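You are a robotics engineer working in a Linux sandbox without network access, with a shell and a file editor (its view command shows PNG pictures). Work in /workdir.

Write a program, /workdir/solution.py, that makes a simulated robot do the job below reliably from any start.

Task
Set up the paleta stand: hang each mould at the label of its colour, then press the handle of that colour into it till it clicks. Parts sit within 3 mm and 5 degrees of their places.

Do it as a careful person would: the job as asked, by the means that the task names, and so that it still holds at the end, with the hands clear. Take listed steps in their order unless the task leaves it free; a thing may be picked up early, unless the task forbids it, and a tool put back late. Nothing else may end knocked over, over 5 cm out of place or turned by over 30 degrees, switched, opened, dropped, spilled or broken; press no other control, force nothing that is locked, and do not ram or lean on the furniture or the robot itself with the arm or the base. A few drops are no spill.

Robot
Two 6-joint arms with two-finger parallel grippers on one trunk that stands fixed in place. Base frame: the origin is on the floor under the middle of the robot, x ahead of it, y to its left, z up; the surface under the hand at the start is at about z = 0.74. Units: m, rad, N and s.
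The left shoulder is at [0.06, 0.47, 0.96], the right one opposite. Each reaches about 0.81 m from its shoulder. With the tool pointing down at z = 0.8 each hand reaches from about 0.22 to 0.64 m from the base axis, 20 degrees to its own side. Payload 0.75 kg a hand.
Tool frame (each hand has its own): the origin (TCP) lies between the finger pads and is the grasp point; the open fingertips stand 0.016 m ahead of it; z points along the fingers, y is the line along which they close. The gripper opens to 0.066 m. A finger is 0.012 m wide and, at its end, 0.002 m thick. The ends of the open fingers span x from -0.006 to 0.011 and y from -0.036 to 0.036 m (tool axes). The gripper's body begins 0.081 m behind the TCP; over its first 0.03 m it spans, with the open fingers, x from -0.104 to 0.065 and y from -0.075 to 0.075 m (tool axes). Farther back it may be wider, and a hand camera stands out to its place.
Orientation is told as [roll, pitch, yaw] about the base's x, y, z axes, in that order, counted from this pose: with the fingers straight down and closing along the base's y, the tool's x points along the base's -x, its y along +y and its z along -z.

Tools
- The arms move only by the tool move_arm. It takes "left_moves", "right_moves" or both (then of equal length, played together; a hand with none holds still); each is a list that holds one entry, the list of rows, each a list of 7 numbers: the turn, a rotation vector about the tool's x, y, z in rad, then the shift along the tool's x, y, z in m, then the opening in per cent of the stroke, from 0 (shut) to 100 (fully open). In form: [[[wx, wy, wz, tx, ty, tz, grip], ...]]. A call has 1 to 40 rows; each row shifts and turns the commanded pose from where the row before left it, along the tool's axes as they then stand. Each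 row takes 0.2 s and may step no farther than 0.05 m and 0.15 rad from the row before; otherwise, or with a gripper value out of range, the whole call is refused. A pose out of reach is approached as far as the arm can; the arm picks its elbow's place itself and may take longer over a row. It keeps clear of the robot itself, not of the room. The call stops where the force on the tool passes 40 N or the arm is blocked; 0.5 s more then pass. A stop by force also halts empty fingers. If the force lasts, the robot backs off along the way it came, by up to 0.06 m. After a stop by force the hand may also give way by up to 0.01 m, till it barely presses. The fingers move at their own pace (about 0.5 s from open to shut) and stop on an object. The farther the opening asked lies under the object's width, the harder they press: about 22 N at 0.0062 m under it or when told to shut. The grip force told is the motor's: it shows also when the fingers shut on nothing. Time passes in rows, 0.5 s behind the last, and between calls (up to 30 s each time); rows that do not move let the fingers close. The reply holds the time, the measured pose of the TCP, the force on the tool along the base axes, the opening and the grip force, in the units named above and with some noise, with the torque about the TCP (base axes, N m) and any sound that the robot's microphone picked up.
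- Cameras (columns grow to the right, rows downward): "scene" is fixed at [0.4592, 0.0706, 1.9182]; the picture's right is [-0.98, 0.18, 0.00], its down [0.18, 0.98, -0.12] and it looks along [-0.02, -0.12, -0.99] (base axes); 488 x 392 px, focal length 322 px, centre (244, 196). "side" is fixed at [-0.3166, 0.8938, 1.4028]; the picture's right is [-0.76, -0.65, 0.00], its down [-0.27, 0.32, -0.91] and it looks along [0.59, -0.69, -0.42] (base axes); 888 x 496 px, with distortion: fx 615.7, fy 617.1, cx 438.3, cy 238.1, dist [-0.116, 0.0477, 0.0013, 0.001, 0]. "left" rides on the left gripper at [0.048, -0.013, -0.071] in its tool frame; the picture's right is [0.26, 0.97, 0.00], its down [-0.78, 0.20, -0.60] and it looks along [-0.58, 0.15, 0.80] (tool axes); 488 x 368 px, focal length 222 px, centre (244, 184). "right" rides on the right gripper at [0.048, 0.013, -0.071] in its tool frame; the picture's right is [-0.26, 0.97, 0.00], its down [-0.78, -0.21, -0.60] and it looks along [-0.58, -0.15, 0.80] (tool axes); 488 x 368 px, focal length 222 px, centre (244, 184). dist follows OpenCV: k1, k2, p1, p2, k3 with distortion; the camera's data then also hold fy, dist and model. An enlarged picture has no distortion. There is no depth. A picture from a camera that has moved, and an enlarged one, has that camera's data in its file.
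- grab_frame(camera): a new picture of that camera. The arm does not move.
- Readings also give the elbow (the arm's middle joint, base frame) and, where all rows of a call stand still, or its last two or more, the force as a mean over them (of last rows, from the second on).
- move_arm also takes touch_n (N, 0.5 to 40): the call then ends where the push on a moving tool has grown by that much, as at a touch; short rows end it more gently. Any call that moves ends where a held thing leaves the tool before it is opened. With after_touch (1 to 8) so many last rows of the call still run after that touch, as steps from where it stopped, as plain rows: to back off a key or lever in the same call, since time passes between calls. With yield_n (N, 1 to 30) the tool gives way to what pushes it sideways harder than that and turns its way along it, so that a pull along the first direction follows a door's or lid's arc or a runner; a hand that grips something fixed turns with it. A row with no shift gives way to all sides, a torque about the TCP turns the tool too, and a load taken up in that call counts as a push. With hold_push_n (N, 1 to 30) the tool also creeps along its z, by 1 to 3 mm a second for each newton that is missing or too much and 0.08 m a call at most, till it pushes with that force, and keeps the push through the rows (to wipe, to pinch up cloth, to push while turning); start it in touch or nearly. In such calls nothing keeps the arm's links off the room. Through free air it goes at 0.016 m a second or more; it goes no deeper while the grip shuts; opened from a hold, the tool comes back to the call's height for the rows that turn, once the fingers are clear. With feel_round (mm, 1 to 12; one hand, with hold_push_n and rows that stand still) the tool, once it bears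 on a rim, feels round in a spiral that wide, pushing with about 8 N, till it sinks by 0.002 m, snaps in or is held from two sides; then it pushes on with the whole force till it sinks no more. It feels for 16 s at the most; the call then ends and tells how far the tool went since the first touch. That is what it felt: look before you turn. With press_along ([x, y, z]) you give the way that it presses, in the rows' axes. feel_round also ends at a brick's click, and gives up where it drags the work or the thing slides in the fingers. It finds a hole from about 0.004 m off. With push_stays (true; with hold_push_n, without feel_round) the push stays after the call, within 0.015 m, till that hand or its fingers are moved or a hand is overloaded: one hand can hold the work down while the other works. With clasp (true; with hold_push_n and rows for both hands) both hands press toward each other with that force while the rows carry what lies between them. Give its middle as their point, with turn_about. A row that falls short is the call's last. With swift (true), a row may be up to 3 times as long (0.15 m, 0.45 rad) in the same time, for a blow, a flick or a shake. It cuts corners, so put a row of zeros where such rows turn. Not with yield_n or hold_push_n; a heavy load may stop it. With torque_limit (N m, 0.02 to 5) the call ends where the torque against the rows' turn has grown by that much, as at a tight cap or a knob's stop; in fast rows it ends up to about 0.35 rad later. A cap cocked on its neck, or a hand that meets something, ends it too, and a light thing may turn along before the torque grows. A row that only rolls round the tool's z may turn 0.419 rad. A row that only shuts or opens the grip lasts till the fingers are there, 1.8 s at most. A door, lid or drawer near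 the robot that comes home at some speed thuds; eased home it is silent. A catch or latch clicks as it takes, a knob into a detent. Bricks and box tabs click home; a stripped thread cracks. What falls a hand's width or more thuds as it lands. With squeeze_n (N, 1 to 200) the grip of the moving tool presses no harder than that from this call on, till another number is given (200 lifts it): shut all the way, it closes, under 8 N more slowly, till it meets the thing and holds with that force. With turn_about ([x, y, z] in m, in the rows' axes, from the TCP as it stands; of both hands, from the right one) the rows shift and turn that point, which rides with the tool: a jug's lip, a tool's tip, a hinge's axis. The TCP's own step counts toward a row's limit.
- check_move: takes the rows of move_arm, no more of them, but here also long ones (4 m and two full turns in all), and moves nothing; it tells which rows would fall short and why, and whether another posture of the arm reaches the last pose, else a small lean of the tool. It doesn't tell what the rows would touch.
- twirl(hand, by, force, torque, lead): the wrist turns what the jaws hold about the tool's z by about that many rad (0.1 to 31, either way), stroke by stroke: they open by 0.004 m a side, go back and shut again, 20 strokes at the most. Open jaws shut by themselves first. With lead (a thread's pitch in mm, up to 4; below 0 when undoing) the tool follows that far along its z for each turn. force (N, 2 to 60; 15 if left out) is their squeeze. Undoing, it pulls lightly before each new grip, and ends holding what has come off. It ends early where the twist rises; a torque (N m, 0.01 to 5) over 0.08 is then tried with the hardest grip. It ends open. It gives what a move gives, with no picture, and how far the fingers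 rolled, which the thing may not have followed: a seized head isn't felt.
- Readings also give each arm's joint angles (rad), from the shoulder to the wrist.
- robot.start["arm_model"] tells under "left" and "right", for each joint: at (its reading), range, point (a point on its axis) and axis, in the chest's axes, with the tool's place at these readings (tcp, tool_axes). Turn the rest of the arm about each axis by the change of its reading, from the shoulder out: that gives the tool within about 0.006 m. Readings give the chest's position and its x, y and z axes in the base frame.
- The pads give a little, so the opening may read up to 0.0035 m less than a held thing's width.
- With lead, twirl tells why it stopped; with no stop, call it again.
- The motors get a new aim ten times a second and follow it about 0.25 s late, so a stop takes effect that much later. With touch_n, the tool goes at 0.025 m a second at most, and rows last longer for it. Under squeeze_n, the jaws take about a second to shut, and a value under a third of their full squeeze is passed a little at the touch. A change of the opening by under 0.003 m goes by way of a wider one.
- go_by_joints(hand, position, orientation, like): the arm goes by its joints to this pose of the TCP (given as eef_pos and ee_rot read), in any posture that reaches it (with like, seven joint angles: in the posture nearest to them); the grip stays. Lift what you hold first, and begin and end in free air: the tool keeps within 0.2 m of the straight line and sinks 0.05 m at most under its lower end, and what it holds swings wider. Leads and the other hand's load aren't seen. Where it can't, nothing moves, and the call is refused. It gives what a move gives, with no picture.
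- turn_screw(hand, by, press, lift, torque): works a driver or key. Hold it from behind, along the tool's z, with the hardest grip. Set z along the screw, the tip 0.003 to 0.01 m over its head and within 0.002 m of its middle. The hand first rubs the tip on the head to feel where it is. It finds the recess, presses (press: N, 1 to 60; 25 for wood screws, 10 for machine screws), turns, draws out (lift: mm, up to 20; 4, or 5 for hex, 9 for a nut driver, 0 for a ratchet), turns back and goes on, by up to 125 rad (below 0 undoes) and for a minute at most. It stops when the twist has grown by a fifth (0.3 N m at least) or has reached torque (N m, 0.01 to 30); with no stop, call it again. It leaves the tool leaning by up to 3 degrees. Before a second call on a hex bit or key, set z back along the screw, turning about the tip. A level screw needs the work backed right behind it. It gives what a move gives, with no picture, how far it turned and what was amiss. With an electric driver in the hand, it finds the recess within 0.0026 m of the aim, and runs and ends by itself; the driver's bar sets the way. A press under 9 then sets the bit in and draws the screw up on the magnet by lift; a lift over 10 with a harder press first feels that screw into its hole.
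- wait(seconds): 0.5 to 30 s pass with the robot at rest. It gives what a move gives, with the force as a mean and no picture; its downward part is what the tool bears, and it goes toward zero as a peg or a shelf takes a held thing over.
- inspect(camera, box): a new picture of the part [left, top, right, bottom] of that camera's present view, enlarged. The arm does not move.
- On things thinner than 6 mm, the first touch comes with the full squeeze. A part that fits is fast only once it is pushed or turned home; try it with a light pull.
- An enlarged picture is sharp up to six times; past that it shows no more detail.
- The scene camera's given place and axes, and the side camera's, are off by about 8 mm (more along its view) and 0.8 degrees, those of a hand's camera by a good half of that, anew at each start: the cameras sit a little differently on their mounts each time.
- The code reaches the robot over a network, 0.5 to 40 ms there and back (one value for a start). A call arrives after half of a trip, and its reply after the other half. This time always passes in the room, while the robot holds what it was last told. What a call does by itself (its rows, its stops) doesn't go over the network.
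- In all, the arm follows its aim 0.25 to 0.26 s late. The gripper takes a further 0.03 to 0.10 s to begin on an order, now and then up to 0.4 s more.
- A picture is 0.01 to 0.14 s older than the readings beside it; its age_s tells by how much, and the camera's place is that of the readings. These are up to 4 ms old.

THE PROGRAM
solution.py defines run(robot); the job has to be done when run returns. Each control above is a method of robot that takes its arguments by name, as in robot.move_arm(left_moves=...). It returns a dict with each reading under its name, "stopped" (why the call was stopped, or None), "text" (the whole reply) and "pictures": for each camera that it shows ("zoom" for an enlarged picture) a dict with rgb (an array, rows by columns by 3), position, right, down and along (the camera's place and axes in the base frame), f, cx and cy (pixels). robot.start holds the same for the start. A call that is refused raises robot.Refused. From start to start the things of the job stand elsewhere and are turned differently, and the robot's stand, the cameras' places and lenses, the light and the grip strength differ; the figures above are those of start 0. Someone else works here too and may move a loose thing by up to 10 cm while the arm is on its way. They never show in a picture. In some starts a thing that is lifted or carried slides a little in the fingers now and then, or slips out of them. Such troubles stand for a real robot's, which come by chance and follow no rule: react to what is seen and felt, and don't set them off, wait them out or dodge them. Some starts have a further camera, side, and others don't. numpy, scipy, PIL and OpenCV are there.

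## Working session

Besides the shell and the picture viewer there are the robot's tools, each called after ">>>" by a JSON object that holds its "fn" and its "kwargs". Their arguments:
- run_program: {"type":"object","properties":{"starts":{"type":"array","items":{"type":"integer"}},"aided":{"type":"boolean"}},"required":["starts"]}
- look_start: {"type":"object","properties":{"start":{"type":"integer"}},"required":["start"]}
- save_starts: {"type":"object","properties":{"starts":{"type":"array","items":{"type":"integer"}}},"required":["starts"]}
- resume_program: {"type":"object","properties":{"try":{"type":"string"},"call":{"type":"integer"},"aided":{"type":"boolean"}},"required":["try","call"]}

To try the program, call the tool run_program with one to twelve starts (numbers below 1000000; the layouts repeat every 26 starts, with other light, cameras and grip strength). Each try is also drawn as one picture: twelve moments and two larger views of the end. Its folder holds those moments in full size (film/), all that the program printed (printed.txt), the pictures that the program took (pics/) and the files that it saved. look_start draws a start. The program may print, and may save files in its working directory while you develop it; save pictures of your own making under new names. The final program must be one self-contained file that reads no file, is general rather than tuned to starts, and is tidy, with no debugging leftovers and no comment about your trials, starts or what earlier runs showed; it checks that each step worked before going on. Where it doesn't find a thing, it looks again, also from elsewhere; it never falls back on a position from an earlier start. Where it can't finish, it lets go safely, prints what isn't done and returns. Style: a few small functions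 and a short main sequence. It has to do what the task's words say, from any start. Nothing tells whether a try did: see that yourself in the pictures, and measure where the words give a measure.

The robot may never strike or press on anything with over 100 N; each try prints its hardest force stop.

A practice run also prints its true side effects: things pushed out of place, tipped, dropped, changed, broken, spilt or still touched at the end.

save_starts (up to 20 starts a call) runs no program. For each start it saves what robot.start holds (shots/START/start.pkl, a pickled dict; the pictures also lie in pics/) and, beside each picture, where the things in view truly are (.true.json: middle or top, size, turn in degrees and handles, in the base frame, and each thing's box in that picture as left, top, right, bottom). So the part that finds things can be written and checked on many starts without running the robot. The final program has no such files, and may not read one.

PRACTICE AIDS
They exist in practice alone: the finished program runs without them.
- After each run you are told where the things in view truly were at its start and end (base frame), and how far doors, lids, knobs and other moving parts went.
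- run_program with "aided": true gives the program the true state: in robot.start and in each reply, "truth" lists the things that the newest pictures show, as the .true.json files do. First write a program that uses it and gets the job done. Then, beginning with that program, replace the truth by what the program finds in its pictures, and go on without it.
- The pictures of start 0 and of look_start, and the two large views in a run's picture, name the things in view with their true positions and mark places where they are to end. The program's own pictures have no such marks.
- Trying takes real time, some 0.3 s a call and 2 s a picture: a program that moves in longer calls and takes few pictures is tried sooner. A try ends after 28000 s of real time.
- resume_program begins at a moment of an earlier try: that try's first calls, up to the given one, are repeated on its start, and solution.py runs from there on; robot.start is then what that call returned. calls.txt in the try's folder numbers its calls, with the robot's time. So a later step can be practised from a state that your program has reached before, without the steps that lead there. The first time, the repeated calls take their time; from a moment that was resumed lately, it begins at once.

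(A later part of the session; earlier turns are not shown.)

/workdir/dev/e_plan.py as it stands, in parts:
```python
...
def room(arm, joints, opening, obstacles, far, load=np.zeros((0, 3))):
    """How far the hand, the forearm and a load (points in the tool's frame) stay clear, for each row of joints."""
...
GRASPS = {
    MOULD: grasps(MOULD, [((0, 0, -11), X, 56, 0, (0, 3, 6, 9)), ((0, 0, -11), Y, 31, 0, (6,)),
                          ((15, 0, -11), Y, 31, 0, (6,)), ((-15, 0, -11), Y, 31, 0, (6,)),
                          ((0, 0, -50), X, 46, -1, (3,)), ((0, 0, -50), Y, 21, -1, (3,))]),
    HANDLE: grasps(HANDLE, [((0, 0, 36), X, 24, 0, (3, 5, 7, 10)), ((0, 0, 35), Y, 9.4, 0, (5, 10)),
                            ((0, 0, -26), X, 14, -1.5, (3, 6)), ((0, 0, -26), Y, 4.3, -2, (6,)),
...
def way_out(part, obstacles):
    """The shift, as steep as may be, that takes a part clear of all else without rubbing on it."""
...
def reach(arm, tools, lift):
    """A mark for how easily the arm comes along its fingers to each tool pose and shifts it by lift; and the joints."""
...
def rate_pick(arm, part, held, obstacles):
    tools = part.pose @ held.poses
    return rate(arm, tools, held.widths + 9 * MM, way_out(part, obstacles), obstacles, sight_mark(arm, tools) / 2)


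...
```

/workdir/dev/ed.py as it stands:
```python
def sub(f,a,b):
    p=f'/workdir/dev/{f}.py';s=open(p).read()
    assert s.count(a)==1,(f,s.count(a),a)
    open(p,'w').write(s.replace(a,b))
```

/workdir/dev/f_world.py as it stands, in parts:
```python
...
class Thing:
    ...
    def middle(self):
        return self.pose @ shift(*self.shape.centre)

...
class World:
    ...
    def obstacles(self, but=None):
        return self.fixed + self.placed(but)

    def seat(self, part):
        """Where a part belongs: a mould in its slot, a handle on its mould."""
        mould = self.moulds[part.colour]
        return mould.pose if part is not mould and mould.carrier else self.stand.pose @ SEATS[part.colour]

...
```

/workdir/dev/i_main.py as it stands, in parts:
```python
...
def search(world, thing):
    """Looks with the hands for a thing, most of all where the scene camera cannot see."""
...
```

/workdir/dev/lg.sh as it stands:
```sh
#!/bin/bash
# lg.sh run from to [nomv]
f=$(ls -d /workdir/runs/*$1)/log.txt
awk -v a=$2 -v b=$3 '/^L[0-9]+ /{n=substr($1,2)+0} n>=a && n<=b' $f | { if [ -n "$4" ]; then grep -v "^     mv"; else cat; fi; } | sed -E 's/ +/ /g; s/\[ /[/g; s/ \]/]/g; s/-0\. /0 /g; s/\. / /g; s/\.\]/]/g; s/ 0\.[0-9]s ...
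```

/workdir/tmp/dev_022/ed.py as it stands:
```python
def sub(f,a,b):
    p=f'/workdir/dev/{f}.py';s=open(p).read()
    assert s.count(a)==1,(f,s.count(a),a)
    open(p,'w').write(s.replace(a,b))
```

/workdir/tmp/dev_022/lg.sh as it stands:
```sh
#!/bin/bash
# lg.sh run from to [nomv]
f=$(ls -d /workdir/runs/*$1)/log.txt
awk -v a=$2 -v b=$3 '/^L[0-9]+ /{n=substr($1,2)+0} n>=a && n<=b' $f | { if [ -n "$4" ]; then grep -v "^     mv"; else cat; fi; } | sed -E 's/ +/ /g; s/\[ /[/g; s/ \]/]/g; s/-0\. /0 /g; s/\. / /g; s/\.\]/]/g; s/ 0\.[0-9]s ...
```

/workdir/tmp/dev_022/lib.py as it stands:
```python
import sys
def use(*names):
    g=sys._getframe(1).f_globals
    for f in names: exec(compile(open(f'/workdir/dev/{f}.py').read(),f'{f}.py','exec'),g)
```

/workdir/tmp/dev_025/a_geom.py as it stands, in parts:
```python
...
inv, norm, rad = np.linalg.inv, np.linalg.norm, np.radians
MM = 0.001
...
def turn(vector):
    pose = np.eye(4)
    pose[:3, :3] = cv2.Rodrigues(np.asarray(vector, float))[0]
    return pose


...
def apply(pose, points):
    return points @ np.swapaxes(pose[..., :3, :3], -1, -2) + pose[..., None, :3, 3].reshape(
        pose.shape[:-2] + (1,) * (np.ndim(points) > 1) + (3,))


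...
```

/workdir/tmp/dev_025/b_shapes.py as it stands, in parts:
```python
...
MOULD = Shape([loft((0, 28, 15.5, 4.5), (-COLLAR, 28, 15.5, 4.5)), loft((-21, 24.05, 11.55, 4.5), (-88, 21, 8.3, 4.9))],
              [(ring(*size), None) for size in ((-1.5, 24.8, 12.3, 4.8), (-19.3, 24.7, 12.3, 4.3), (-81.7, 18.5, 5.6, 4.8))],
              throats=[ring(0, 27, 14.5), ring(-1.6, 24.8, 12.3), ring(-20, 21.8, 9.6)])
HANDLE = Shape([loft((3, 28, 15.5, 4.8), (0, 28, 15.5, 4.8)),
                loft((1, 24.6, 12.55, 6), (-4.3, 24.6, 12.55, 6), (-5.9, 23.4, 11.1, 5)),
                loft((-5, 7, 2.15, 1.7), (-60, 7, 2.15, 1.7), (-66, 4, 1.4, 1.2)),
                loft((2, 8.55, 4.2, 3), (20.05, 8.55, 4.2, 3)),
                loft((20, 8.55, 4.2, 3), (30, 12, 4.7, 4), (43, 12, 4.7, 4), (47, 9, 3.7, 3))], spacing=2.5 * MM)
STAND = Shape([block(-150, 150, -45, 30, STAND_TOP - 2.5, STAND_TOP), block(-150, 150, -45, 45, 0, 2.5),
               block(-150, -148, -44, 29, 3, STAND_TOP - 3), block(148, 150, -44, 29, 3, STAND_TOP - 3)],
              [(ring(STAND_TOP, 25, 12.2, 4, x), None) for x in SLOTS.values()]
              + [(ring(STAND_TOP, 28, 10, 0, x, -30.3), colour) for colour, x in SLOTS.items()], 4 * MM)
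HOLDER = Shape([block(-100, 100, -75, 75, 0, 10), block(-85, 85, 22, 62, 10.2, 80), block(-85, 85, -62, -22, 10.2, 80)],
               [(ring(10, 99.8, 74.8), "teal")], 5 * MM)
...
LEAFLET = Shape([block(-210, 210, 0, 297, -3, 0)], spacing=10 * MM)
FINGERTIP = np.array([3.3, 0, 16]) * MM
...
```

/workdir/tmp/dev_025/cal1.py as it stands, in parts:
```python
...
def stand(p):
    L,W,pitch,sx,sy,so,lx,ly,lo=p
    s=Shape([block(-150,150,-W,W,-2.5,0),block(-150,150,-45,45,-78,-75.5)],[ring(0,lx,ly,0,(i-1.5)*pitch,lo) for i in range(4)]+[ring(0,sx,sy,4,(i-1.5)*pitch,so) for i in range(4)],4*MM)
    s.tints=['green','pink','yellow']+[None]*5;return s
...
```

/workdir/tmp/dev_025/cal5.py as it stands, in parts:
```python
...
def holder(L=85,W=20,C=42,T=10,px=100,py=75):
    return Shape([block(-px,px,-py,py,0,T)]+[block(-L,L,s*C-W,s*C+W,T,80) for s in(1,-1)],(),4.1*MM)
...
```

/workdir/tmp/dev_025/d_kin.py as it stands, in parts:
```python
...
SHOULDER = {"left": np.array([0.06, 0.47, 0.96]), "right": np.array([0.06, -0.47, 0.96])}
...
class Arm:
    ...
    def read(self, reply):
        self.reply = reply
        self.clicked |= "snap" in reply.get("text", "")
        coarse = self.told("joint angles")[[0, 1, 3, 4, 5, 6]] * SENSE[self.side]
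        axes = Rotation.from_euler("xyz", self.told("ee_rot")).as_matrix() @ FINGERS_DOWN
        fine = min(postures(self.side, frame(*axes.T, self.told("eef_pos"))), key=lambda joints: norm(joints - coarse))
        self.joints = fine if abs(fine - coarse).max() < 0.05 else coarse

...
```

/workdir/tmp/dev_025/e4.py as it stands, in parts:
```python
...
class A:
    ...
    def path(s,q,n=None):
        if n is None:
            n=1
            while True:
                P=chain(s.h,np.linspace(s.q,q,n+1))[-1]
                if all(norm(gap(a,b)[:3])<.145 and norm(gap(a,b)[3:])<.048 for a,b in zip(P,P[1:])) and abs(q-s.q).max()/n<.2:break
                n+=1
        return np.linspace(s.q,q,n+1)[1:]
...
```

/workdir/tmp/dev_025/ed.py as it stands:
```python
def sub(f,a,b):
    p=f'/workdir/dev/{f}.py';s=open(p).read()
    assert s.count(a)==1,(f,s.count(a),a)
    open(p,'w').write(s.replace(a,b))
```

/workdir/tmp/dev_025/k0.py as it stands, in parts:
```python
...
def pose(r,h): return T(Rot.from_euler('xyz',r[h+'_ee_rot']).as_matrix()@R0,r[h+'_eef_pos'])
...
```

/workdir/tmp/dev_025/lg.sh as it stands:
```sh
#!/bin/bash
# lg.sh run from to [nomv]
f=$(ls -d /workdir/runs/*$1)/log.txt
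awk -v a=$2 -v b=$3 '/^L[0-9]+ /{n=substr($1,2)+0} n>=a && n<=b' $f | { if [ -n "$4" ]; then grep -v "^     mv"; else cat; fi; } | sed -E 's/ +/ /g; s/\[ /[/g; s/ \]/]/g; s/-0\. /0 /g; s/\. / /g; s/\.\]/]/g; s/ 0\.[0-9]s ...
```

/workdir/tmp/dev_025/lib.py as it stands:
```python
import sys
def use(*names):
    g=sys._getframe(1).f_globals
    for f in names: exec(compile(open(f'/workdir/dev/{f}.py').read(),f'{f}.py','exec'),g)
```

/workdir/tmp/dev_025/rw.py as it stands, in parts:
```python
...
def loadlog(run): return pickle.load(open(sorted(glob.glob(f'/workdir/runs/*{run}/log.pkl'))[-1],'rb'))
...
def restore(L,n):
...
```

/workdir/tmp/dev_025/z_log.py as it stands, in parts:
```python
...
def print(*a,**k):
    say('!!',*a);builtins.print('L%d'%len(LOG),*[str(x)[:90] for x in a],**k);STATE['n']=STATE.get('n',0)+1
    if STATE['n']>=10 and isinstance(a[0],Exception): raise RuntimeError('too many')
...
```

```bash
cd /workdir/dev; W=220 ./lg.sh 025_start20 80 87; python3 show.py 025_start20 0 p6 p81 p84 p86 106
```

```text
L80 l t302 d [-0.1 0 0 0 -0.5 0.3] st:131/137 pm:71/80 ym:36/41 gh:30/40 E[-17 -3 -1] tilt 1/0
## pick ph r-2 w9 p59v [577.9 -458.1 771.2]
 mv l 635 err [0.1 -0.4 0.1 -1.6 -1.5 0.3] q [0.6, -0.63, 1.85, -0.0, 2.0, -0.0] F [4.8 2.4 4.5] o15.8
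 mv r 411 err [0.2 0.1 -0.2 -2.7 0.3 0.9] q [-0.36, 0.36, 1.98, 1.11, 0.85, 1.92] F [-7.4 2.4 1.5] o21.8
L81 r t312 d [-0.5 0.3 0.2 -2.6 -2 -2.7] ho:63/86 wm:47/47 yh:78/92 ph:32/91 ph:73/104 [ph 108/110 m104] E[-21 -2 -4] tilt 90/91 4.1s
!! the pink handle is not where it was
## recover
 mv r 412 err [0.2 -0.2 0 -1.7 0.4 0.1] q [-0.31, -0.63, 1.85, 0.0, 2.0, -0.0] F [0.2 0 -4.2] o21.8
L82 SURVEY le:133/133 st:363/365 ho:191/222 bo:311/339 pm:107/107 ym:103/105 wm:101/104 gh:60/60 ph:74/74 yh:108/116 wh:77/79
## peek
 mv r 478 err [0.4 -0.3 -0.1 0.4 -0.2 3.5] q [-0.12, 0.62, 1.35, 0.36, 1.1, 1.2] F [1.8 -1.2 2] o66.0
L83 r t327 d [0 0.1 0.6 -1.1 2.1 2.5] ho:70/84 ph:125/126 E[-21 -3 1] tilt 91/91
 examined ph ph:125/127
## pick yh r-1 w24 p75^ [351.3 -366.2 760.9]
 mv r 246 err [0.1 -0.2 -0.1 0.8 0.8 0.8] q [-0.3, -0.11, 2.36, 0.62, 0.99, -2.02] F [8.4 -1.7 -2.7] o48.8
L84 r t332 d [0 0.2 -0.8 0.8 0.7 -2.4] ho:132/154 ph:77/85 yh:111/122 E[-21 -2 2] tilt 105/105
 mv r 114 err [-0.1 0 0 -0.3 0.4 1.1] q [-0.19, 0.25, 2.44, 0.96, 0.65, -2.41] F [1.4 -0.2 2.6] o48.8
L85 r t334 d [0.2 -0.1 0.2 1.5 0.2 2.7] ho:87/109 wm:28/28 yh:96/113 yh:100/115 E[-21 -2 2] tilt 105/105
 mv r 9 err [0.1 0 -0.2 -0.8 0.8 -0.2] q F [-5.8 0.5 4.1] o48.8
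 mv r 9 err [0 0.1 0.3 -0.4 0.9 0.1] q F [-6 0.1 3.8] o48.8
 mv r 9 err [0 -0.1 -0.2 1 -0.8 0.2] q F [-5.1 -1.1 4.6] o48.8
L86 r t336 d [-0.1 0 0 -0.5 -0.1 -0.5] ho:46/78 wm:27/28 yh:78/104 yh:80/102 [yh 29/69 m-4] E[-21 -2 2] tilt 105/105 5.1s
 mv r 9 err [-0.1 0 -0.1 -0.1 0.2 -0.6] q F [-3.9 -0.8 4.8] o48.8
 mv r 4 err [0 -0.2 0.1 0.2 -2.4 2.4] q F [-12.9 -8 20.5] o49.8
 mv r 0 err [0 -0.3 0.2 0.4 -2.4 2.3] q F [-15.7 -12.8 24.9] o50.2
 mv r 1 err [0 -0.6 0 1.7 -2.9 2.5] q F [-4 0 4.3] o53.5 stopped in row 1 (right hand): F at 40 N (the readings are from after the stop); the commanded pose is now the me
!! the right arm was stopped: stopped in row 1 (right hand): F at 40 N (the readings are from after the stop); the commanded pose is now the measured one
## recover
 mv r 43 err [0 -1 0.4 1.3 -0.5 3.8] q F [6.8 -0.3 -7.7] o48.8
 mv r 384 err [-0.1 -0.2 0 -1.4 0.5 -1.5] q [-0.3, -0.63, 1.86, 0.0, 2.0, 0.0] F [1.3 0.8 -5.1] o48.8
L87 SURVEY le:133/133 st:362/365 ho:199/224 bo:316/339 pm:107/107 ym:103/105 wm:101/104 gh:60/60 ph:74/76 yh:109/116 wh:77/79
## pick ph r-3 w24 p67^ [575.5 -458.6 764.4]
 mv r 388 err [0 -0.1 0 0.1 -0.3 4] q [-0.3, 0.28, 1.8, 0.64, 0.95, -0.75] F [0.2 -0.6 3.1] o32.7
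```

View /workdir/tmp/a.png

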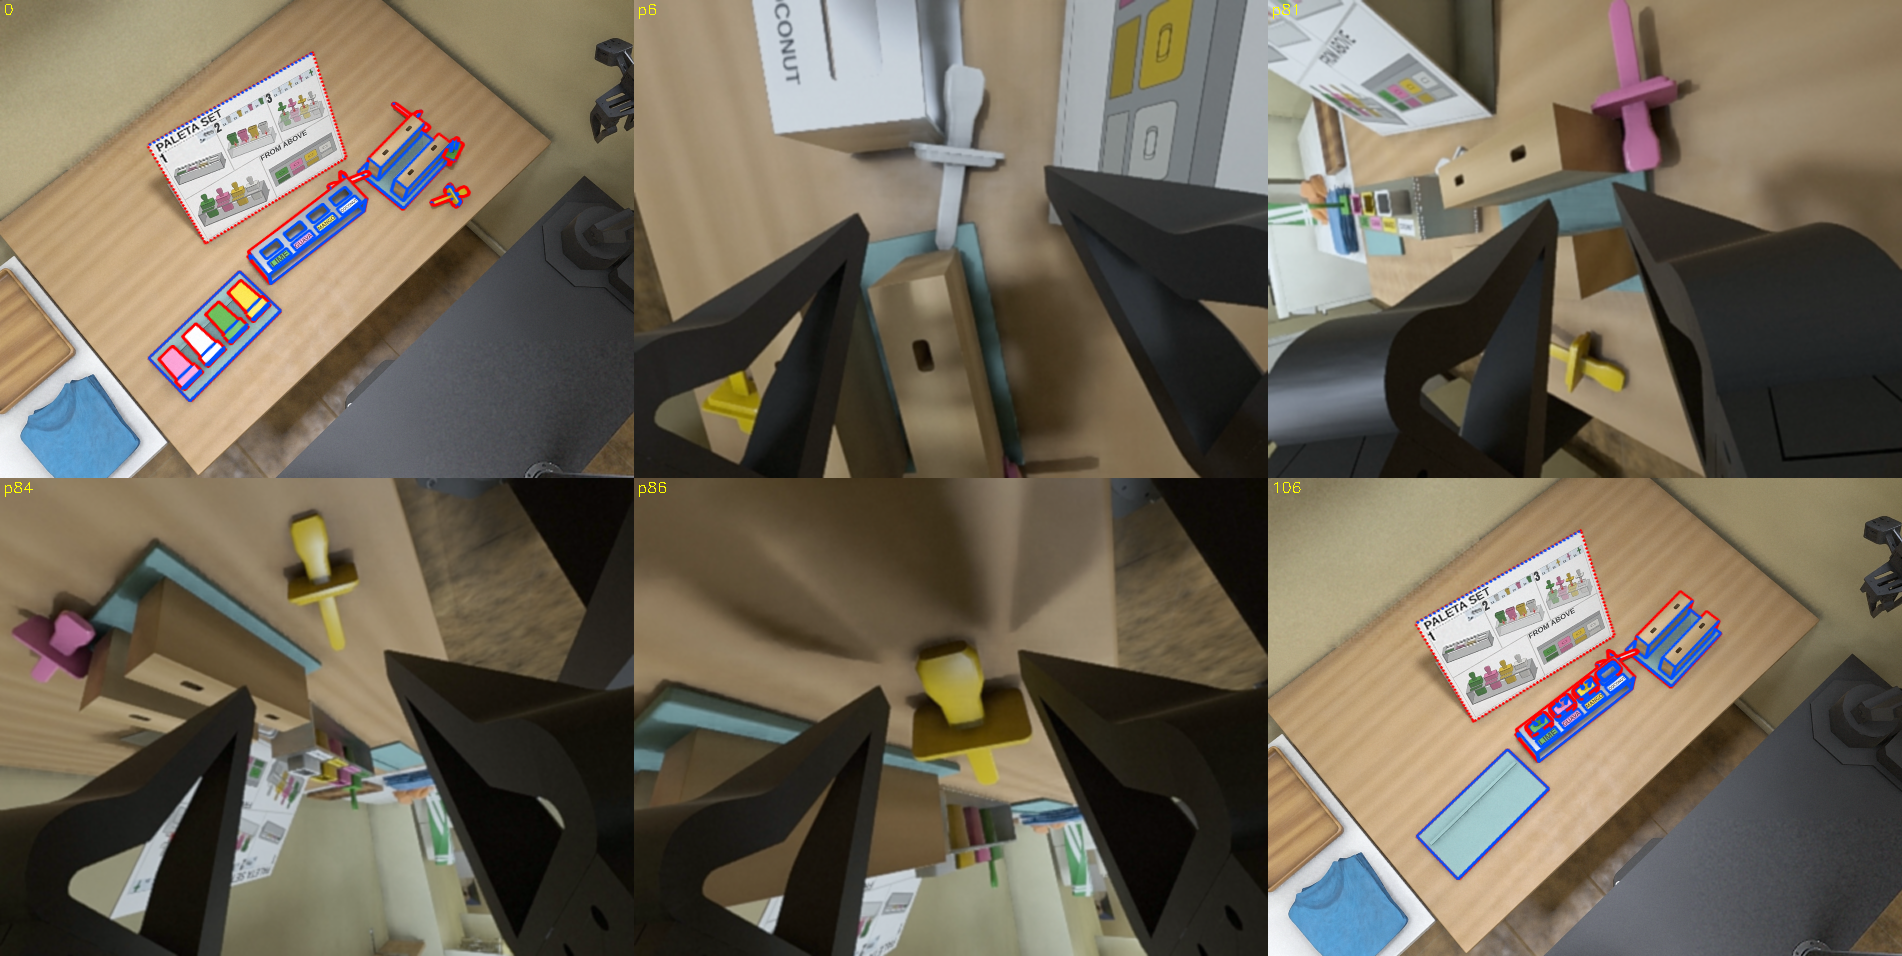

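```bash
cd /workdir/dev; cat > t5.py <<'EOF'
exec(open('/workdir/dev/rw.py').read())
L=loadlog('025_start20')
for n in (6,7,30,105):
    w,arm,v=restore(L,n);h=w.handles['white']
    hung=[(MOULD,w.seat(m)) for m in w.moulds.values() if not m.carrier]
    print(n,h.middle()[:3,3],h.pose[:3,2],'way out',way_out(h,w.obstacles(h)))
    for name,obs in (('now',w.obstacles(h)),('hung',w.obstacles(h)+hung),('no leaflet',[o for o in w.obstacles(h) if o[0] is not LEAFLET]),('no stand',[o for o in w.obstacles(h) if o[0] not in (STAND,MOULD)]),('no holder',[o for o in w.obstacles(h) if o[0] is not HOLDER]),('none',w.fixed)):
        print('  ',name,[(round(float((m:=rate_pick(a,h,GRASPS[HANDLE],obs)).max()),1),int(np.isfinite(m).sum())) for a in w.arms])
EOF
python3 t5.py; cd /workdir/runs; grep -h "^     mv" 02[235]*/log.txt | python3 -c "
import sys,re,numpy as np
F=[]
for l in sys.stdin:
    m=re.search(r'mv . +(\d+) err.*F \[(.*?)\]',l);F.append((int(m[1]),*np.array(m[2].split(),float)))
F=np.array(F);s=F[F[:,0]<14];print(len(s),np.percentile(np.linalg.norm(s[:,1:],axis=1),[50,90,99,99.5,99.8,100]),np.percentile(s[:,3],[50,90,99,99.5,99.8,100]))"
```

```text
6 [ 0.55 -0.22  0.76] [0.28 0.95 0.13] way out [0.03 0.02 0.04]
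   now [(-inf, 0), (-inf, 0)]
   hung [(-inf, 0), (-inf, 0)]
   no leaflet [(-inf, 0), (-inf, 0)]
   no stand [(-inf, 0), (-0.0, 17)]
   no holder [(-inf, 0), (-1.0, 28)]
   none [(-inf, 0), (-0.0, 74)]
7 [ 0.55 -0.22  0.76] [0.28 0.95 0.13] way out [0.03 0.02 0.04]
   now [(-inf, 0), (-inf, 0)]
   hung [(-inf, 0), (-inf, 0)]
   no leaflet [(-inf, 0), (-inf, 0)]
   no stand [(-inf, 0), (-0.0, 18)]
   no holder [(-inf, 0), (-1.1, 26)]
   none [(-inf, 0), (-0.0, 69)]
30 [ 0.55 -0.22  0.76] [0.28 0.95 0.13] way out [0.04 0.   0.04]
   now [(-inf, 0), (-inf, 0)]
   hung [(-inf, 0), (-inf, 0)]
   no leaflet [(-inf, 0), (-inf, 0)]
   no stand [(-inf, 0), (-0.0, 18)]
   no holder [(-inf, 0), (-1.1, 26)]
   none [(-inf, 0), (-0.0, 69)]
105 [ 0.55 -0.21  0.76] [0.28 0.95 0.14] way out [0.03 0.02 0.04]
   now [(-inf, 0), (-inf, 0)]
   hung [(-inf, 0), (-inf, 0)]
   no leaflet [(-inf, 0), (-inf, 0)]
   no stand [(-inf, 0), (-0.0, 18)]
   no holder [(-inf, 0), (-2.9, 14)]
   none [(-inf, 0), (-0.0, 36)]
2933 [ 6.03572697 12.31210773 17.74455971 18.93139664 22.19513904 32.09890964] [ 3.3     5.      8.4     9.368  10.2408 24.9   ]
```

```bash
cd /workdir/dev; cat > t5.py <<'EOF'
exec(open('/workdir/dev/rw.py').read())
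L=loadlog('025_start20')
w,arm,v=restore(L,7);h=w.handles['white'];a=w.arms[1];G=GRASPS[HANDLE]
print('handle in stand frame',(inv(w.stand.pose)@h.pose).round(3));print('holder',(inv(w.stand.pose)@w.holder.pose).round(3));print('shoulder',apply(inv(w.stand.pose),SHOULDER['right']))
lift=way_out(h,w.obstacles(h))
for lift in (lift,Z*.08):
  e,j=reach(a,h.pose@G.poses,lift);R=[]
  for k in np.flatnonzero(np.isfinite(e)):
    c={n:room(a,j[k],G.widths[k]+9*MM,o,.01).min()/MM for n,o in (('fix',w.fixed),('st',[(STAND,w.stand.pose)]),('ho',[(HOLDER,w.holder.pose)]),('le',[(LEAFLET,w.leaflet.pose)]))}
    T=h.pose@G.poses[k]
    R.append((min(c.values()),k,'e%.1f w%.0f'%(e[k],G.widths[k]/MM),(apply(G.poses[k],FINGERTIP)*1000).round(),'along',(inv(w.stand.pose)@T)[:3,2].round(2),{n:round(x,1) for n,x in c.items()}))
  print(len(R))
  for r in sorted(R,key=lambda r:-r[0])[:10]: print(*r[1:])
EOF
python3 t5.py | sed 's/np.float64//g'; python3 - <<'EOF'
import sys;sys.path.insert(0,'/workdir/dev')
exec(open('/workdir/dev/rw.py').read())
L=loadlog('025_start20');print([ (n,r['side']) for n,r in enumerate(L[:9])])
EOF
python3 show.py 025_start20 6 p6
```

```text
handle in stand frame [[-0.16  0.2  -0.97  0.16]
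 [-0.92  0.33  0.22  0.04]
 [ 0.36  0.92  0.13  0.03]
 [ 0.    0.    0.    1.  ]]
holder [[-0.99  0.14 -0.    0.32]
 [-0.14 -0.99 -0.   -0.02]
 [-0.    0.    1.    0.  ]
 [ 0.    0.    0.    1.  ]]
shoulder [ 0.45 -0.44  0.22]
167
909 e0.0 w9 [17. -3. -2.] along [-0.09  0.18 -0.98] {'fix': (10.0), 'st': (-3.4), 'ho': (10.0), 'le': (10.0)}
910 e0.0 w9 [17. -3. -2.] along [-0.06  0.3  -0.95] {'fix': (10.0), 'st': (-3.4), 'ho': (10.0), 'le': (10.0)}
914 e0.0 w9 [16. -2. -2.] along [ 0.01  0.53 -0.85] {'fix': (10.0), 'st': (-3.5), 'ho': (5.1), 'le': (10.0)}
912 e0.0 w9 [16. -3. -2.] along [-0.03  0.42 -0.91] {'fix': (10.0), 'st': (-3.5), 'ho': (5.8), 'le': (10.0)}
905 e-6.6 w9 [18. -4. -2.] along [-0.15 -0.08 -0.99] {'fix': (10.0), 'st': (-3.6), 'ho': (10.0), 'le': (10.0)}
906 e-1.3 w9 [17. -4. -2.] along [-0.12  0.05 -0.99] {'fix': (10.0), 'st': (-3.6), 'ho': (10.0), 'le': (10.0)}
908 e-0.2 w9 [17. -3. -2.] along [-0.09  0.18 -0.98] {'fix': (10.0), 'st': (-3.7), 'ho': (10.0), 'le': (10.0)}
907 e-1.0 w9 [17. -4. -2.] along [-0.12  0.05 -0.99] {'fix': (10.0), 'st': (-3.7), 'ho': (10.0), 'le': (10.0)}
911 e0.0 w9 [17. -3. -2.] along [-0.06  0.3  -0.95] {'fix': (10.0), 'st': (-3.9), 'ho': (9.1), 'le': (10.0)}
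915 e0.0 w9 [16. -2. -2.] along [ 0.01  0.53 -0.85] {'fix': (10.0), 'st': (-3.9), 'ho': (7.3), 'le': (10.0)}
205
983 e-3.3 w9 [-20.  -4.  -2.] along [-0.15 -0.08 -0.99] {'fix': (10.0), 'st': (1.9), 'ho': (6.2), 'le': (10.0)}
903 e-1.9 w9 [18. -4. -2.] along [-0.18 -0.2  -0.96] {'fix': (10.0), 'st': (-3.4), 'ho': (10.0), 'le': (10.0)}
909 e0.0 w9 [17. -3. -2.] along [-0.09  0.18 -0.98] {'fix': (10.0), 'st': (-3.4), 'ho': (10.0), 'le': (10.0)}
910 e0.0 w9 [17. -3. -2.] along [-0.06  0.3  -0.95] {'fix': (10.0), 'st': (-3.4), 'ho': (10.0), 'le': (10.0)}
914 e0.0 w9 [16. -2. -2.] along [ 0.01  0.53 -0.85] {'fix': (10.0), 'st': (-3.5), 'ho': (5.1), 'le': (10.0)}
912 e0.0 w9 [16. -3. -2.] along [-0.03  0.42 -0.91] {'fix': (10.0), 'st': (-3.5), 'ho': (5.8), 'le': (10.0)}
922 e0.0 w9 [15. -1. -2.] along [ 0.13  0.87 -0.48] {'fix': (7.5), 'st': (-3.6), 'ho': (5.6), 'le': (10.0)}
904 e-0.9 w9 [18. -4. -2.] along [-0.15 -0.08 -0.99] {'fix': (10.0), 'st': (-3.6), 'ho': (10.0), 'le': (-0.5)}
905 e-0.7 w9 [18. -4. -2.] along [-0.15 -0.08 -0.99] {'fix': (10.0), 'st': (-3.6), 'ho': (10.0), 'le': (10.0)}
906 e0.0 w9 [17. -4. -2.] along [-0.12  0.05 -0.99] {'fix': (10.0), 'st': (-3.6), 'ho': (10.0), 'le': (10.0)}
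[(0, None), (1, 'left'), (2, 'right'), (3, 'left'), (4, 'right'), (5, 'right'), (6, 'right'), (7, 'left'), (8, 'left')]
```

View /workdir/tmp/a.png

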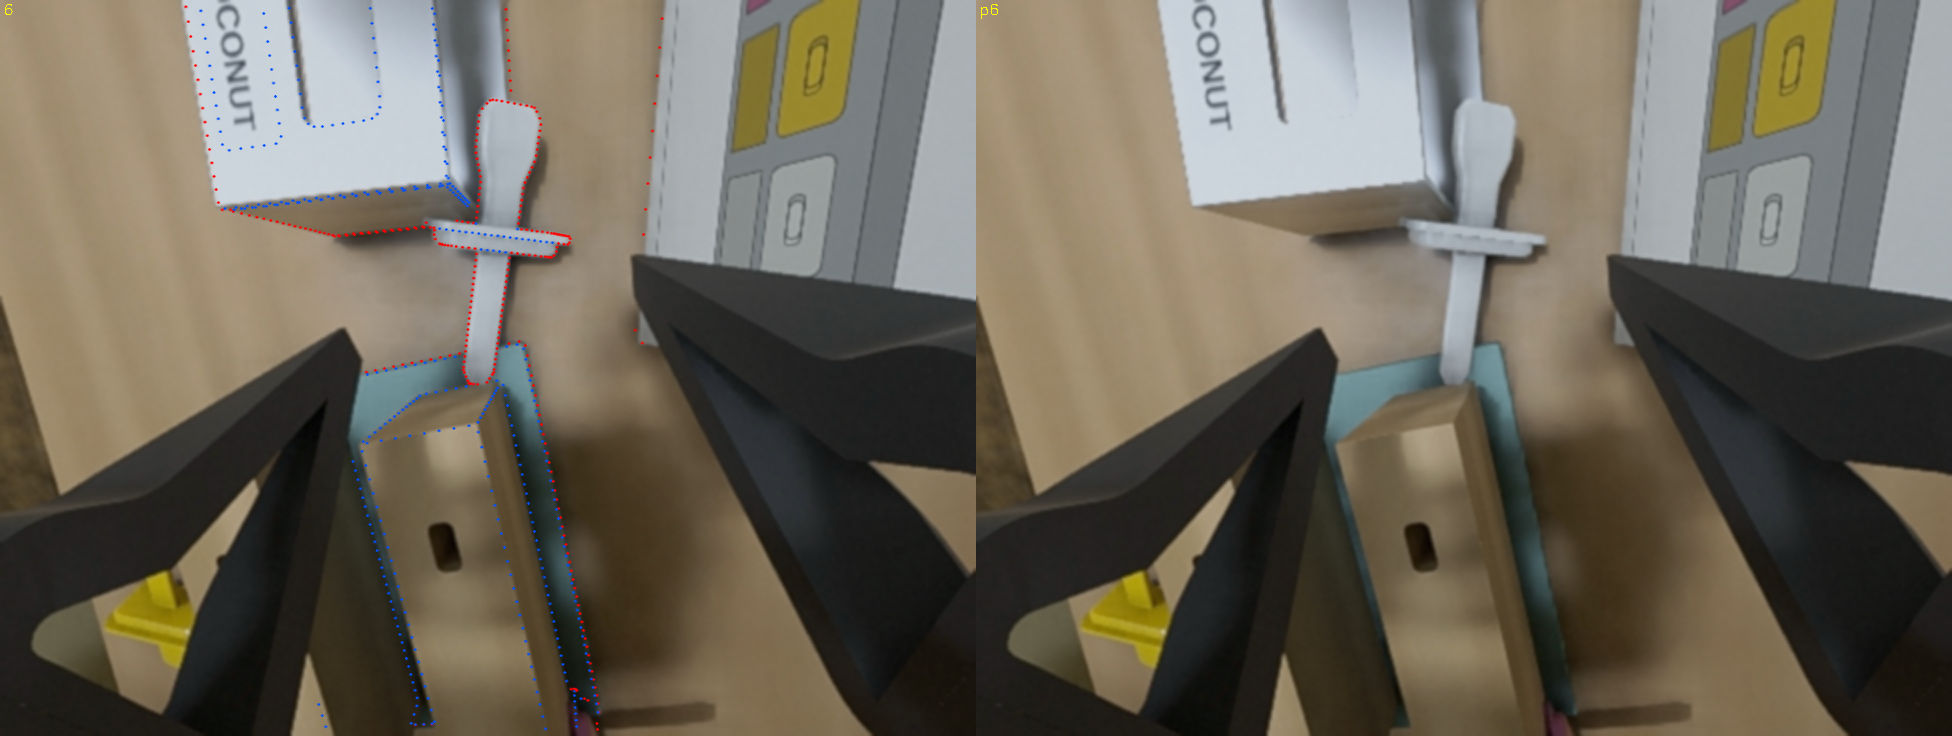

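```bash
cd /workdir/dev; python3 - <<'EOF'
from ed import sub
sub('e_plan','''((19, 0, -1.5), Z, 9, -3, (4,)), ((-19, 0, -1.5), Z, 9, -3, (4,))]),''','''((19, 0, -1.5), Z, 9, -3, (4,)), ((-19, 0, -1.5), Z, 9, -3, (4,)),
                            *(((0, 0, z), apply(turn(Z * rad(skew)), X), width, -5, (5,))
                              for z, width in ((36, 24), (-26, 14), (-44, 14)) for skew in (-22, 22))]),''')
EOF
cat pl1.py; python3 t5.py | sed 's/np.float64//g' | tail -22
```

```text
from lib import use
use('a_geom','b_shapes','c_fit','d_kin','e_plan','f_world','truth','dbg')
class Rb: pass
def mkworld(s):
    rb=Rb();rb.start=pickle.load(open(f'/workdir/shots/{s}/start.pkl','rb'));w=World(rb);P=pickle.load(open(f'/workdir/tmp/det{s}.pkl','rb'))
    w.set_table(*P['table'])
    for t in w.things: t.pose=P[t.name]
    return w
def desc(G,wd): 
    return 'w%d p%d'%(wd*1000,np.degrees(np.arccos(np.clip(-G[2,2],-1,1))))+('^' if G[2,0]>0 else 'v')
if __name__=='__main__':
  for s in map(int,sys.argv[1:]):
    w=mkworld(s);out=[];t0=time.time()
    for grp in (w.moulds,w.handles):
        for c in ('pink','yellow','green','white'):
            p=grp[c];o=c[0].upper() if grp is w.handles else c[0]
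            for k in range(4):
                m,a,G,wd,pl,_=plan(w,p)
                if not np.isfinite(m): o+=' FAIL';break
                o+=' %s%.0f %s'%(a.side[0],m,desc(G,wd))
                if pl is None:break
                p.pose=pl;o+=' >'
            p.pose=w.seat(p);out.append(o)
    print(s,'%.0fs'%(time.time()-t0),' | '.join(out),flush=True)
219
1173 e-1.1 w14 [ -2.  -5. -26.] along [-0.12  0.04 -0.99] {'fix': (10.0), 'st': (5.9), 'ho': (1.5), 'le': (10.0)}
1172 e-1.4 w14 [ -2.  -5. -26.] along [-0.12  0.04 -0.99] {'fix': (10.0), 'st': (0.4), 'ho': (4.5), 'le': (10.0)}
1294 e-1.8 w14 [ -2.  -5. -45.] along [ 0.    0.01 -1.  ] {'fix': (10.0), 'st': (9.4), 'ho': (0.3), 'le': (10.0)}
1171 e-2.4 w14 [ -2.  -5. -27.] along [ 0.    0.01 -1.  ] {'fix': (10.0), 'st': (-0.5), 'ho': (5.4), 'le': (10.0)}
1175 e-0.3 w14 [ -2.  -5. -25.] along [-0.25  0.07 -0.97] {'fix': (10.0), 'st': (10.0), 'ho': (-1.9), 'le': (10.0)}
909 e0.0 w9 [17. -3. -2.] along [-0.09  0.18 -0.98] {'fix': (10.0), 'st': (-3.4), 'ho': (10.0), 'le': (10.0)}
910 e0.0 w9 [17. -3. -2.] along [-0.06  0.3  -0.95] {'fix': (10.0), 'st': (-3.4), 'ho': (10.0), 'le': (10.0)}
914 e0.0 w9 [16. -2. -2.] along [ 0.01  0.53 -0.85] {'fix': (10.0), 'st': (-3.5), 'ho': (5.1), 'le': (10.0)}
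912 e0.0 w9 [16. -3. -2.] along [-0.03  0.42 -0.91] {'fix': (10.0), 'st': (-3.5), 'ho': (5.8), 'le': (10.0)}
1295 e-1.5 w14 [ -2.  -5. -45.] along [ 0.    0.01 -1.  ] {'fix': (10.0), 'st': (10.0), 'ho': (-3.5), 'le': (10.0)}
267
1172 e-0.1 w14 [ -2.  -5. -26.] along [-0.12  0.04 -0.99] {'fix': (10.0), 'st': (3.0), 'ho': (4.5), 'le': (10.0)}
1292 e-1.3 w14 [ -2.  -4. -45.] along [ 0.13 -0.02 -0.99] {'fix': (10.0), 'st': (2.2), 'ho': (3.2), 'le': (10.0)}
983 e-3.3 w9 [-20.  -4.  -2.] along [-0.15 -0.08 -0.99] {'fix': (10.0), 'st': (1.9), 'ho': (6.2), 'le': (10.0)}
1173 e0.0 w14 [ -2.  -5. -26.] along [-0.12  0.04 -0.99] {'fix': (10.0), 'st': (7.4), 'ho': (1.5), 'le': (10.0)}
1293 e-1.1 w14 [ -2.  -4. -45.] along [ 0.13 -0.02 -0.99] {'fix': (10.0), 'st': (4.1), 'ho': (0.8), 'le': (10.0)}
1294 e-0.4 w14 [ -2.  -5. -45.] along [ 0.    0.01 -1.  ] {'fix': (10.0), 'st': (9.4), 'ho': (0.3), 'le': (10.0)}
1171 e-0.7 w14 [ -2.  -5. -27.] along [ 0.    0.01 -1.  ] {'fix': (10.0), 'st': (-0.5), 'ho': (5.4), 'le': (10.0)}
1170 e-0.9 w14 [ -2.  -5. -27.] along [ 0.    0.01 -1.  ] {'fix': (10.0), 'st': (-1.5), 'ho': (10.0), 'le': (10.0)}
1175 e0.0 w14 [ -2.  -5. -25.] along [-0.25  0.07 -0.97] {'fix': (10.0), 'st': (10.0), 'ho': (-1.9), 'le': (10.0)}
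1070 e-0.9 w24 [-2. -5. 37.] along [-0.25  0.07 -0.97] {'fix': (10.0), 'st': (-3.3), 'ho': (6.2), 'le': (10.0)}
```

```bash
cd /workdir/runs; python3 - <<'EOF'
import glob,re,numpy as np
for f in sorted(glob.glob('02[235]*/log.txt')):
    ph='';n=''
    for l in open(f):
        if l.startswith('##'): ph=l[3:12].strip()
        if l.startswith('L'): n=l.split()[0]
        m=re.search(r'mv . +(\d+) err (\[.*?\]).*F \[(.*?)\]',l)
        if m:
            F=np.array(m[3].split(),float)
            if np.linalg.norm(F)>19: print(f[:11],n,ph,m[1],re.sub(' +',' ',m[2]),F,'%.0f'%np.linalg.norm(F))
EOF
```

```text
022_start1/ L19 hang 450 [-0. -0.1 -0.1 2. 1.8 0.5] [-6.8 18.  -3.6] 20
022_start1/ L22 let_go 42 [-0.2 -0.1 0. 0.9 -0.7 3.3] [  8.5 -17.1  -3.2] 19
022_start1/ L105 press 63 [-0.2 0.1 0. -0. 1.1 -0.4] [16.8 10.1  2. ] 20
022_start3/ L31 hang 2 [ 0.2 -0.1 0. 0.7 1. 0.4] [ 10.6 -19.7  -2. ] 22
022_start3/ L33 hang 1 [-0.4 -0.5 -0.2 2.3 -2.3 4.4] [  9.5 -18.3  -2.9] 21
022_start3/ L33 hang 2 [-0.9 -0.1 0.1 0.7 -1.3 3.7] [ 10.8 -19.1  -4.1] 22
022_start3/ L34 hang 5 [ 0.5 -0. 0.2 0.3 1.3 -1.4] [-9.7 17.4 -0.2] 20
022_start3/ L34 hang 3 [-1.1 0.4 0.2 -0.3 0.6 1.7] [ 10.8 -18.5  -3.5] 22
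022_start3/ L35 let_go 42 [-0.5 -0.6 0. 0.1 -1.6 3.1] [  9.2 -16.9  -4. ] 20
022_start3/ L86 press 315 [ 0.1 -0.1 -0.4 0.2 -0.9 -1.8] [-16.3   8.1  -5.9] 19
022_start4/ L19 hang 452 [-0.1 -0.2 0. 0.3 -0.2 0.5] [-10.8  17.6  -4.2] 21
022_start4/ L23 let_go 41 [-0.4 -0.1 0.1 1.9 -1.5 3.3] [ 11.3 -15.5  -3.4] 19
023_start10 L93 press 468 [ 0. -0.2 0.1 1.1 -2.6 2. ] [12.4 16.8  3.7] 21
023_start12 L23 hang 454 [-0.1 -0.2 -0.1 0. 0.9 1.5] [-11.6  15.7  -5.6] 20
023_start12 L24 hang 114 [ 0.3 0. -0. -1.5 0.6 1.2] [-14.1  15.6  -1.4] 21
023_start12 L25 hang 3 [-0.1 0.1 -0.1 -1.2 0.3 1.1] [-14.4  14.5  -1.5] 20
023_start12 L28 let_go 44 [-0.4 -0.4 -0. 1.8 -1.5 5. ] [ 13.  -15.2  -2.1] 20
023_start12 L120 press 161 [-0.2 -0. -0.3 -1.7 -1.3 -1.2] [-14.4 -14.   -6. ] 21
023_start12 L121 press 58 [-0.4 0.2 -0. -1.1 -1.4 -0.2] [-17.  -13.8  -4. ] 22
023_start12 L123 press 11 [-0.2 0.1 -0. 0.2 -1.4 1.2] [18.2 16.9  1.8] 25
023_start12 L123 press 11 [ 0.2 -0.3 -0.4 0.8 -0.9 3.2] [17.1 15.1  2. ] 23
023_start12 L124 press 4 [ 0.4 -0.4 -0.1 0.8 0.8 3.6] [16.6 14.7  0.3] 22
023_start12 L124 let_go 41 [ 0.1 -0.2 0.1 -0.2 -0.3 0.9] [14.4 13.5 -0.3] 20
023_start5/ L22 hang 459 [-0. -0.3 0.1 0.8 0.5 1.1] [-4.2 18.  -4.8] 19
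023_start5/ L26 let_go 42 [-0.2 -0.1 -0.1 0.3 0.4 3.2] [  6.4 -18.6  -3. ] 20
023_start5/ L70 press 113 [ 0.2 -0.1 -0. 1.7 0. 4.3] [15.3 14.3  2.6] 21
023_start5/ L71 recover 35 [-0.1 -0. -0.1 0.4 2.2 -0.4] [-13.1 -14.5  -5.5] 20
023_start5/ L73 press 116 [-0.1 -0.2 0.3 1.7 1.2 2.9] [13.9 14.2  1.7] 20
023_start7/ L46 hang 493 [ 0. 0.2 -0.2 -0.2 1.2 -0.1] [-5.9 17.5 -5.2] 19
023_start7/ L140 press 172 [ 0. 0.1 0. -1.1 -1.6 -0.8] [-14.  -10.1  -8.5] 19
023_start9/ L101 press 190 [ 0. -0. 0.4 -1.1 -0.6 -1.6] [-15.6 -10.9  -9.7] 21
025_start13 L32 let_go 42 [-0.4 -0.2 -0.1 1.1 -1.2 3.6] [ 11.4 -15.3  -3.7] 19
025_start13 L105 pick wh r 56 [-0.1 -0. 0.4 0.6 1.9 0.7] [15.5 12.1  0.1] 20
025_start13 L106 pick wh r 11 [ 0.1 -0.1 0.4 0.9 1.6 1.4] [15.8 10.7  0.2] 19
025_start14 L86 press 554 [-0. -0. -0.2 1.1 -0.4 -1.2] [-11.3 -14.1  -7.8] 20
025_start14 L95 press 329 [-0. 0.1 -0.3 0.1 0.1 0.3] [-16.2  -8.9  -8.2] 20
025_start15 L40 hang 113 [ 0.2 0.1 0.1 -1.5 2.3 1.4] [-6.6 18.4 -1.2] 20
025_start15 L41 hang 5 [ 0. 0.1 0.2 -0.4 1.9 1.3] [-7.1 19.  -1.8] 20
025_start15 L44 let_go 42 [-0.3 0.1 0.2 0.3 -0.4 2.6] [  6.2 -19.   -2.7] 20
025_start17 L67 peek 628 [ 0.2 0.2 -0.3 -0. 1.1 -0. ] [-18.7   5.4  -0.2] 19
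025_start18 L81 press 468 [-0.1 0. 0. -1.2 -0.9 0.1] [ -9.6 -14.6  -8.1] 19
025_start19 L66 press 434 [-0.1 -0.1 0.4 0.6 -0.8 -0.6] [-14.9 -13.2  -6.7] 21
025_start20 L86 pick yh r 4 [ 0. -0.2 0.1 0.2 -2.4 2.4] [-12.9  -8.   20.5] 26
025_start20 L86 pick yh r 0 [ 0. -0.3 0.2 0.4 -2.4 2.3] [-15.7 -12.8  24.9] 32
025_start21 L10 hang 271 [ 0.1 -0.2 0.1 0.9 0.6 0.1] [-5.7 18.7 -3.9] 20
025_start21 L66 press 385 [-0.1 -0.1 0.1 0.4 -0.9 -2.9] [-13.6 -11.   -7.5] 19
025_start22 L34 pick ym r 3 [ 0.9 -0.3 0.2 0.4 2.7 4.3] [ 5.8 20.1 -4. ] 21
025_start22 L36 pick ym r 4 [ 0.4 0.2 -0. 0.8 0.8 -0.7] [ 5.2 17.7 -4.6] 19
025_start22 L79 pick wm r 546 [-0.5 -0.1 0.3 -1.1 -3.6 0.8] [ -9.3 -18.1  -2.9] 21
```

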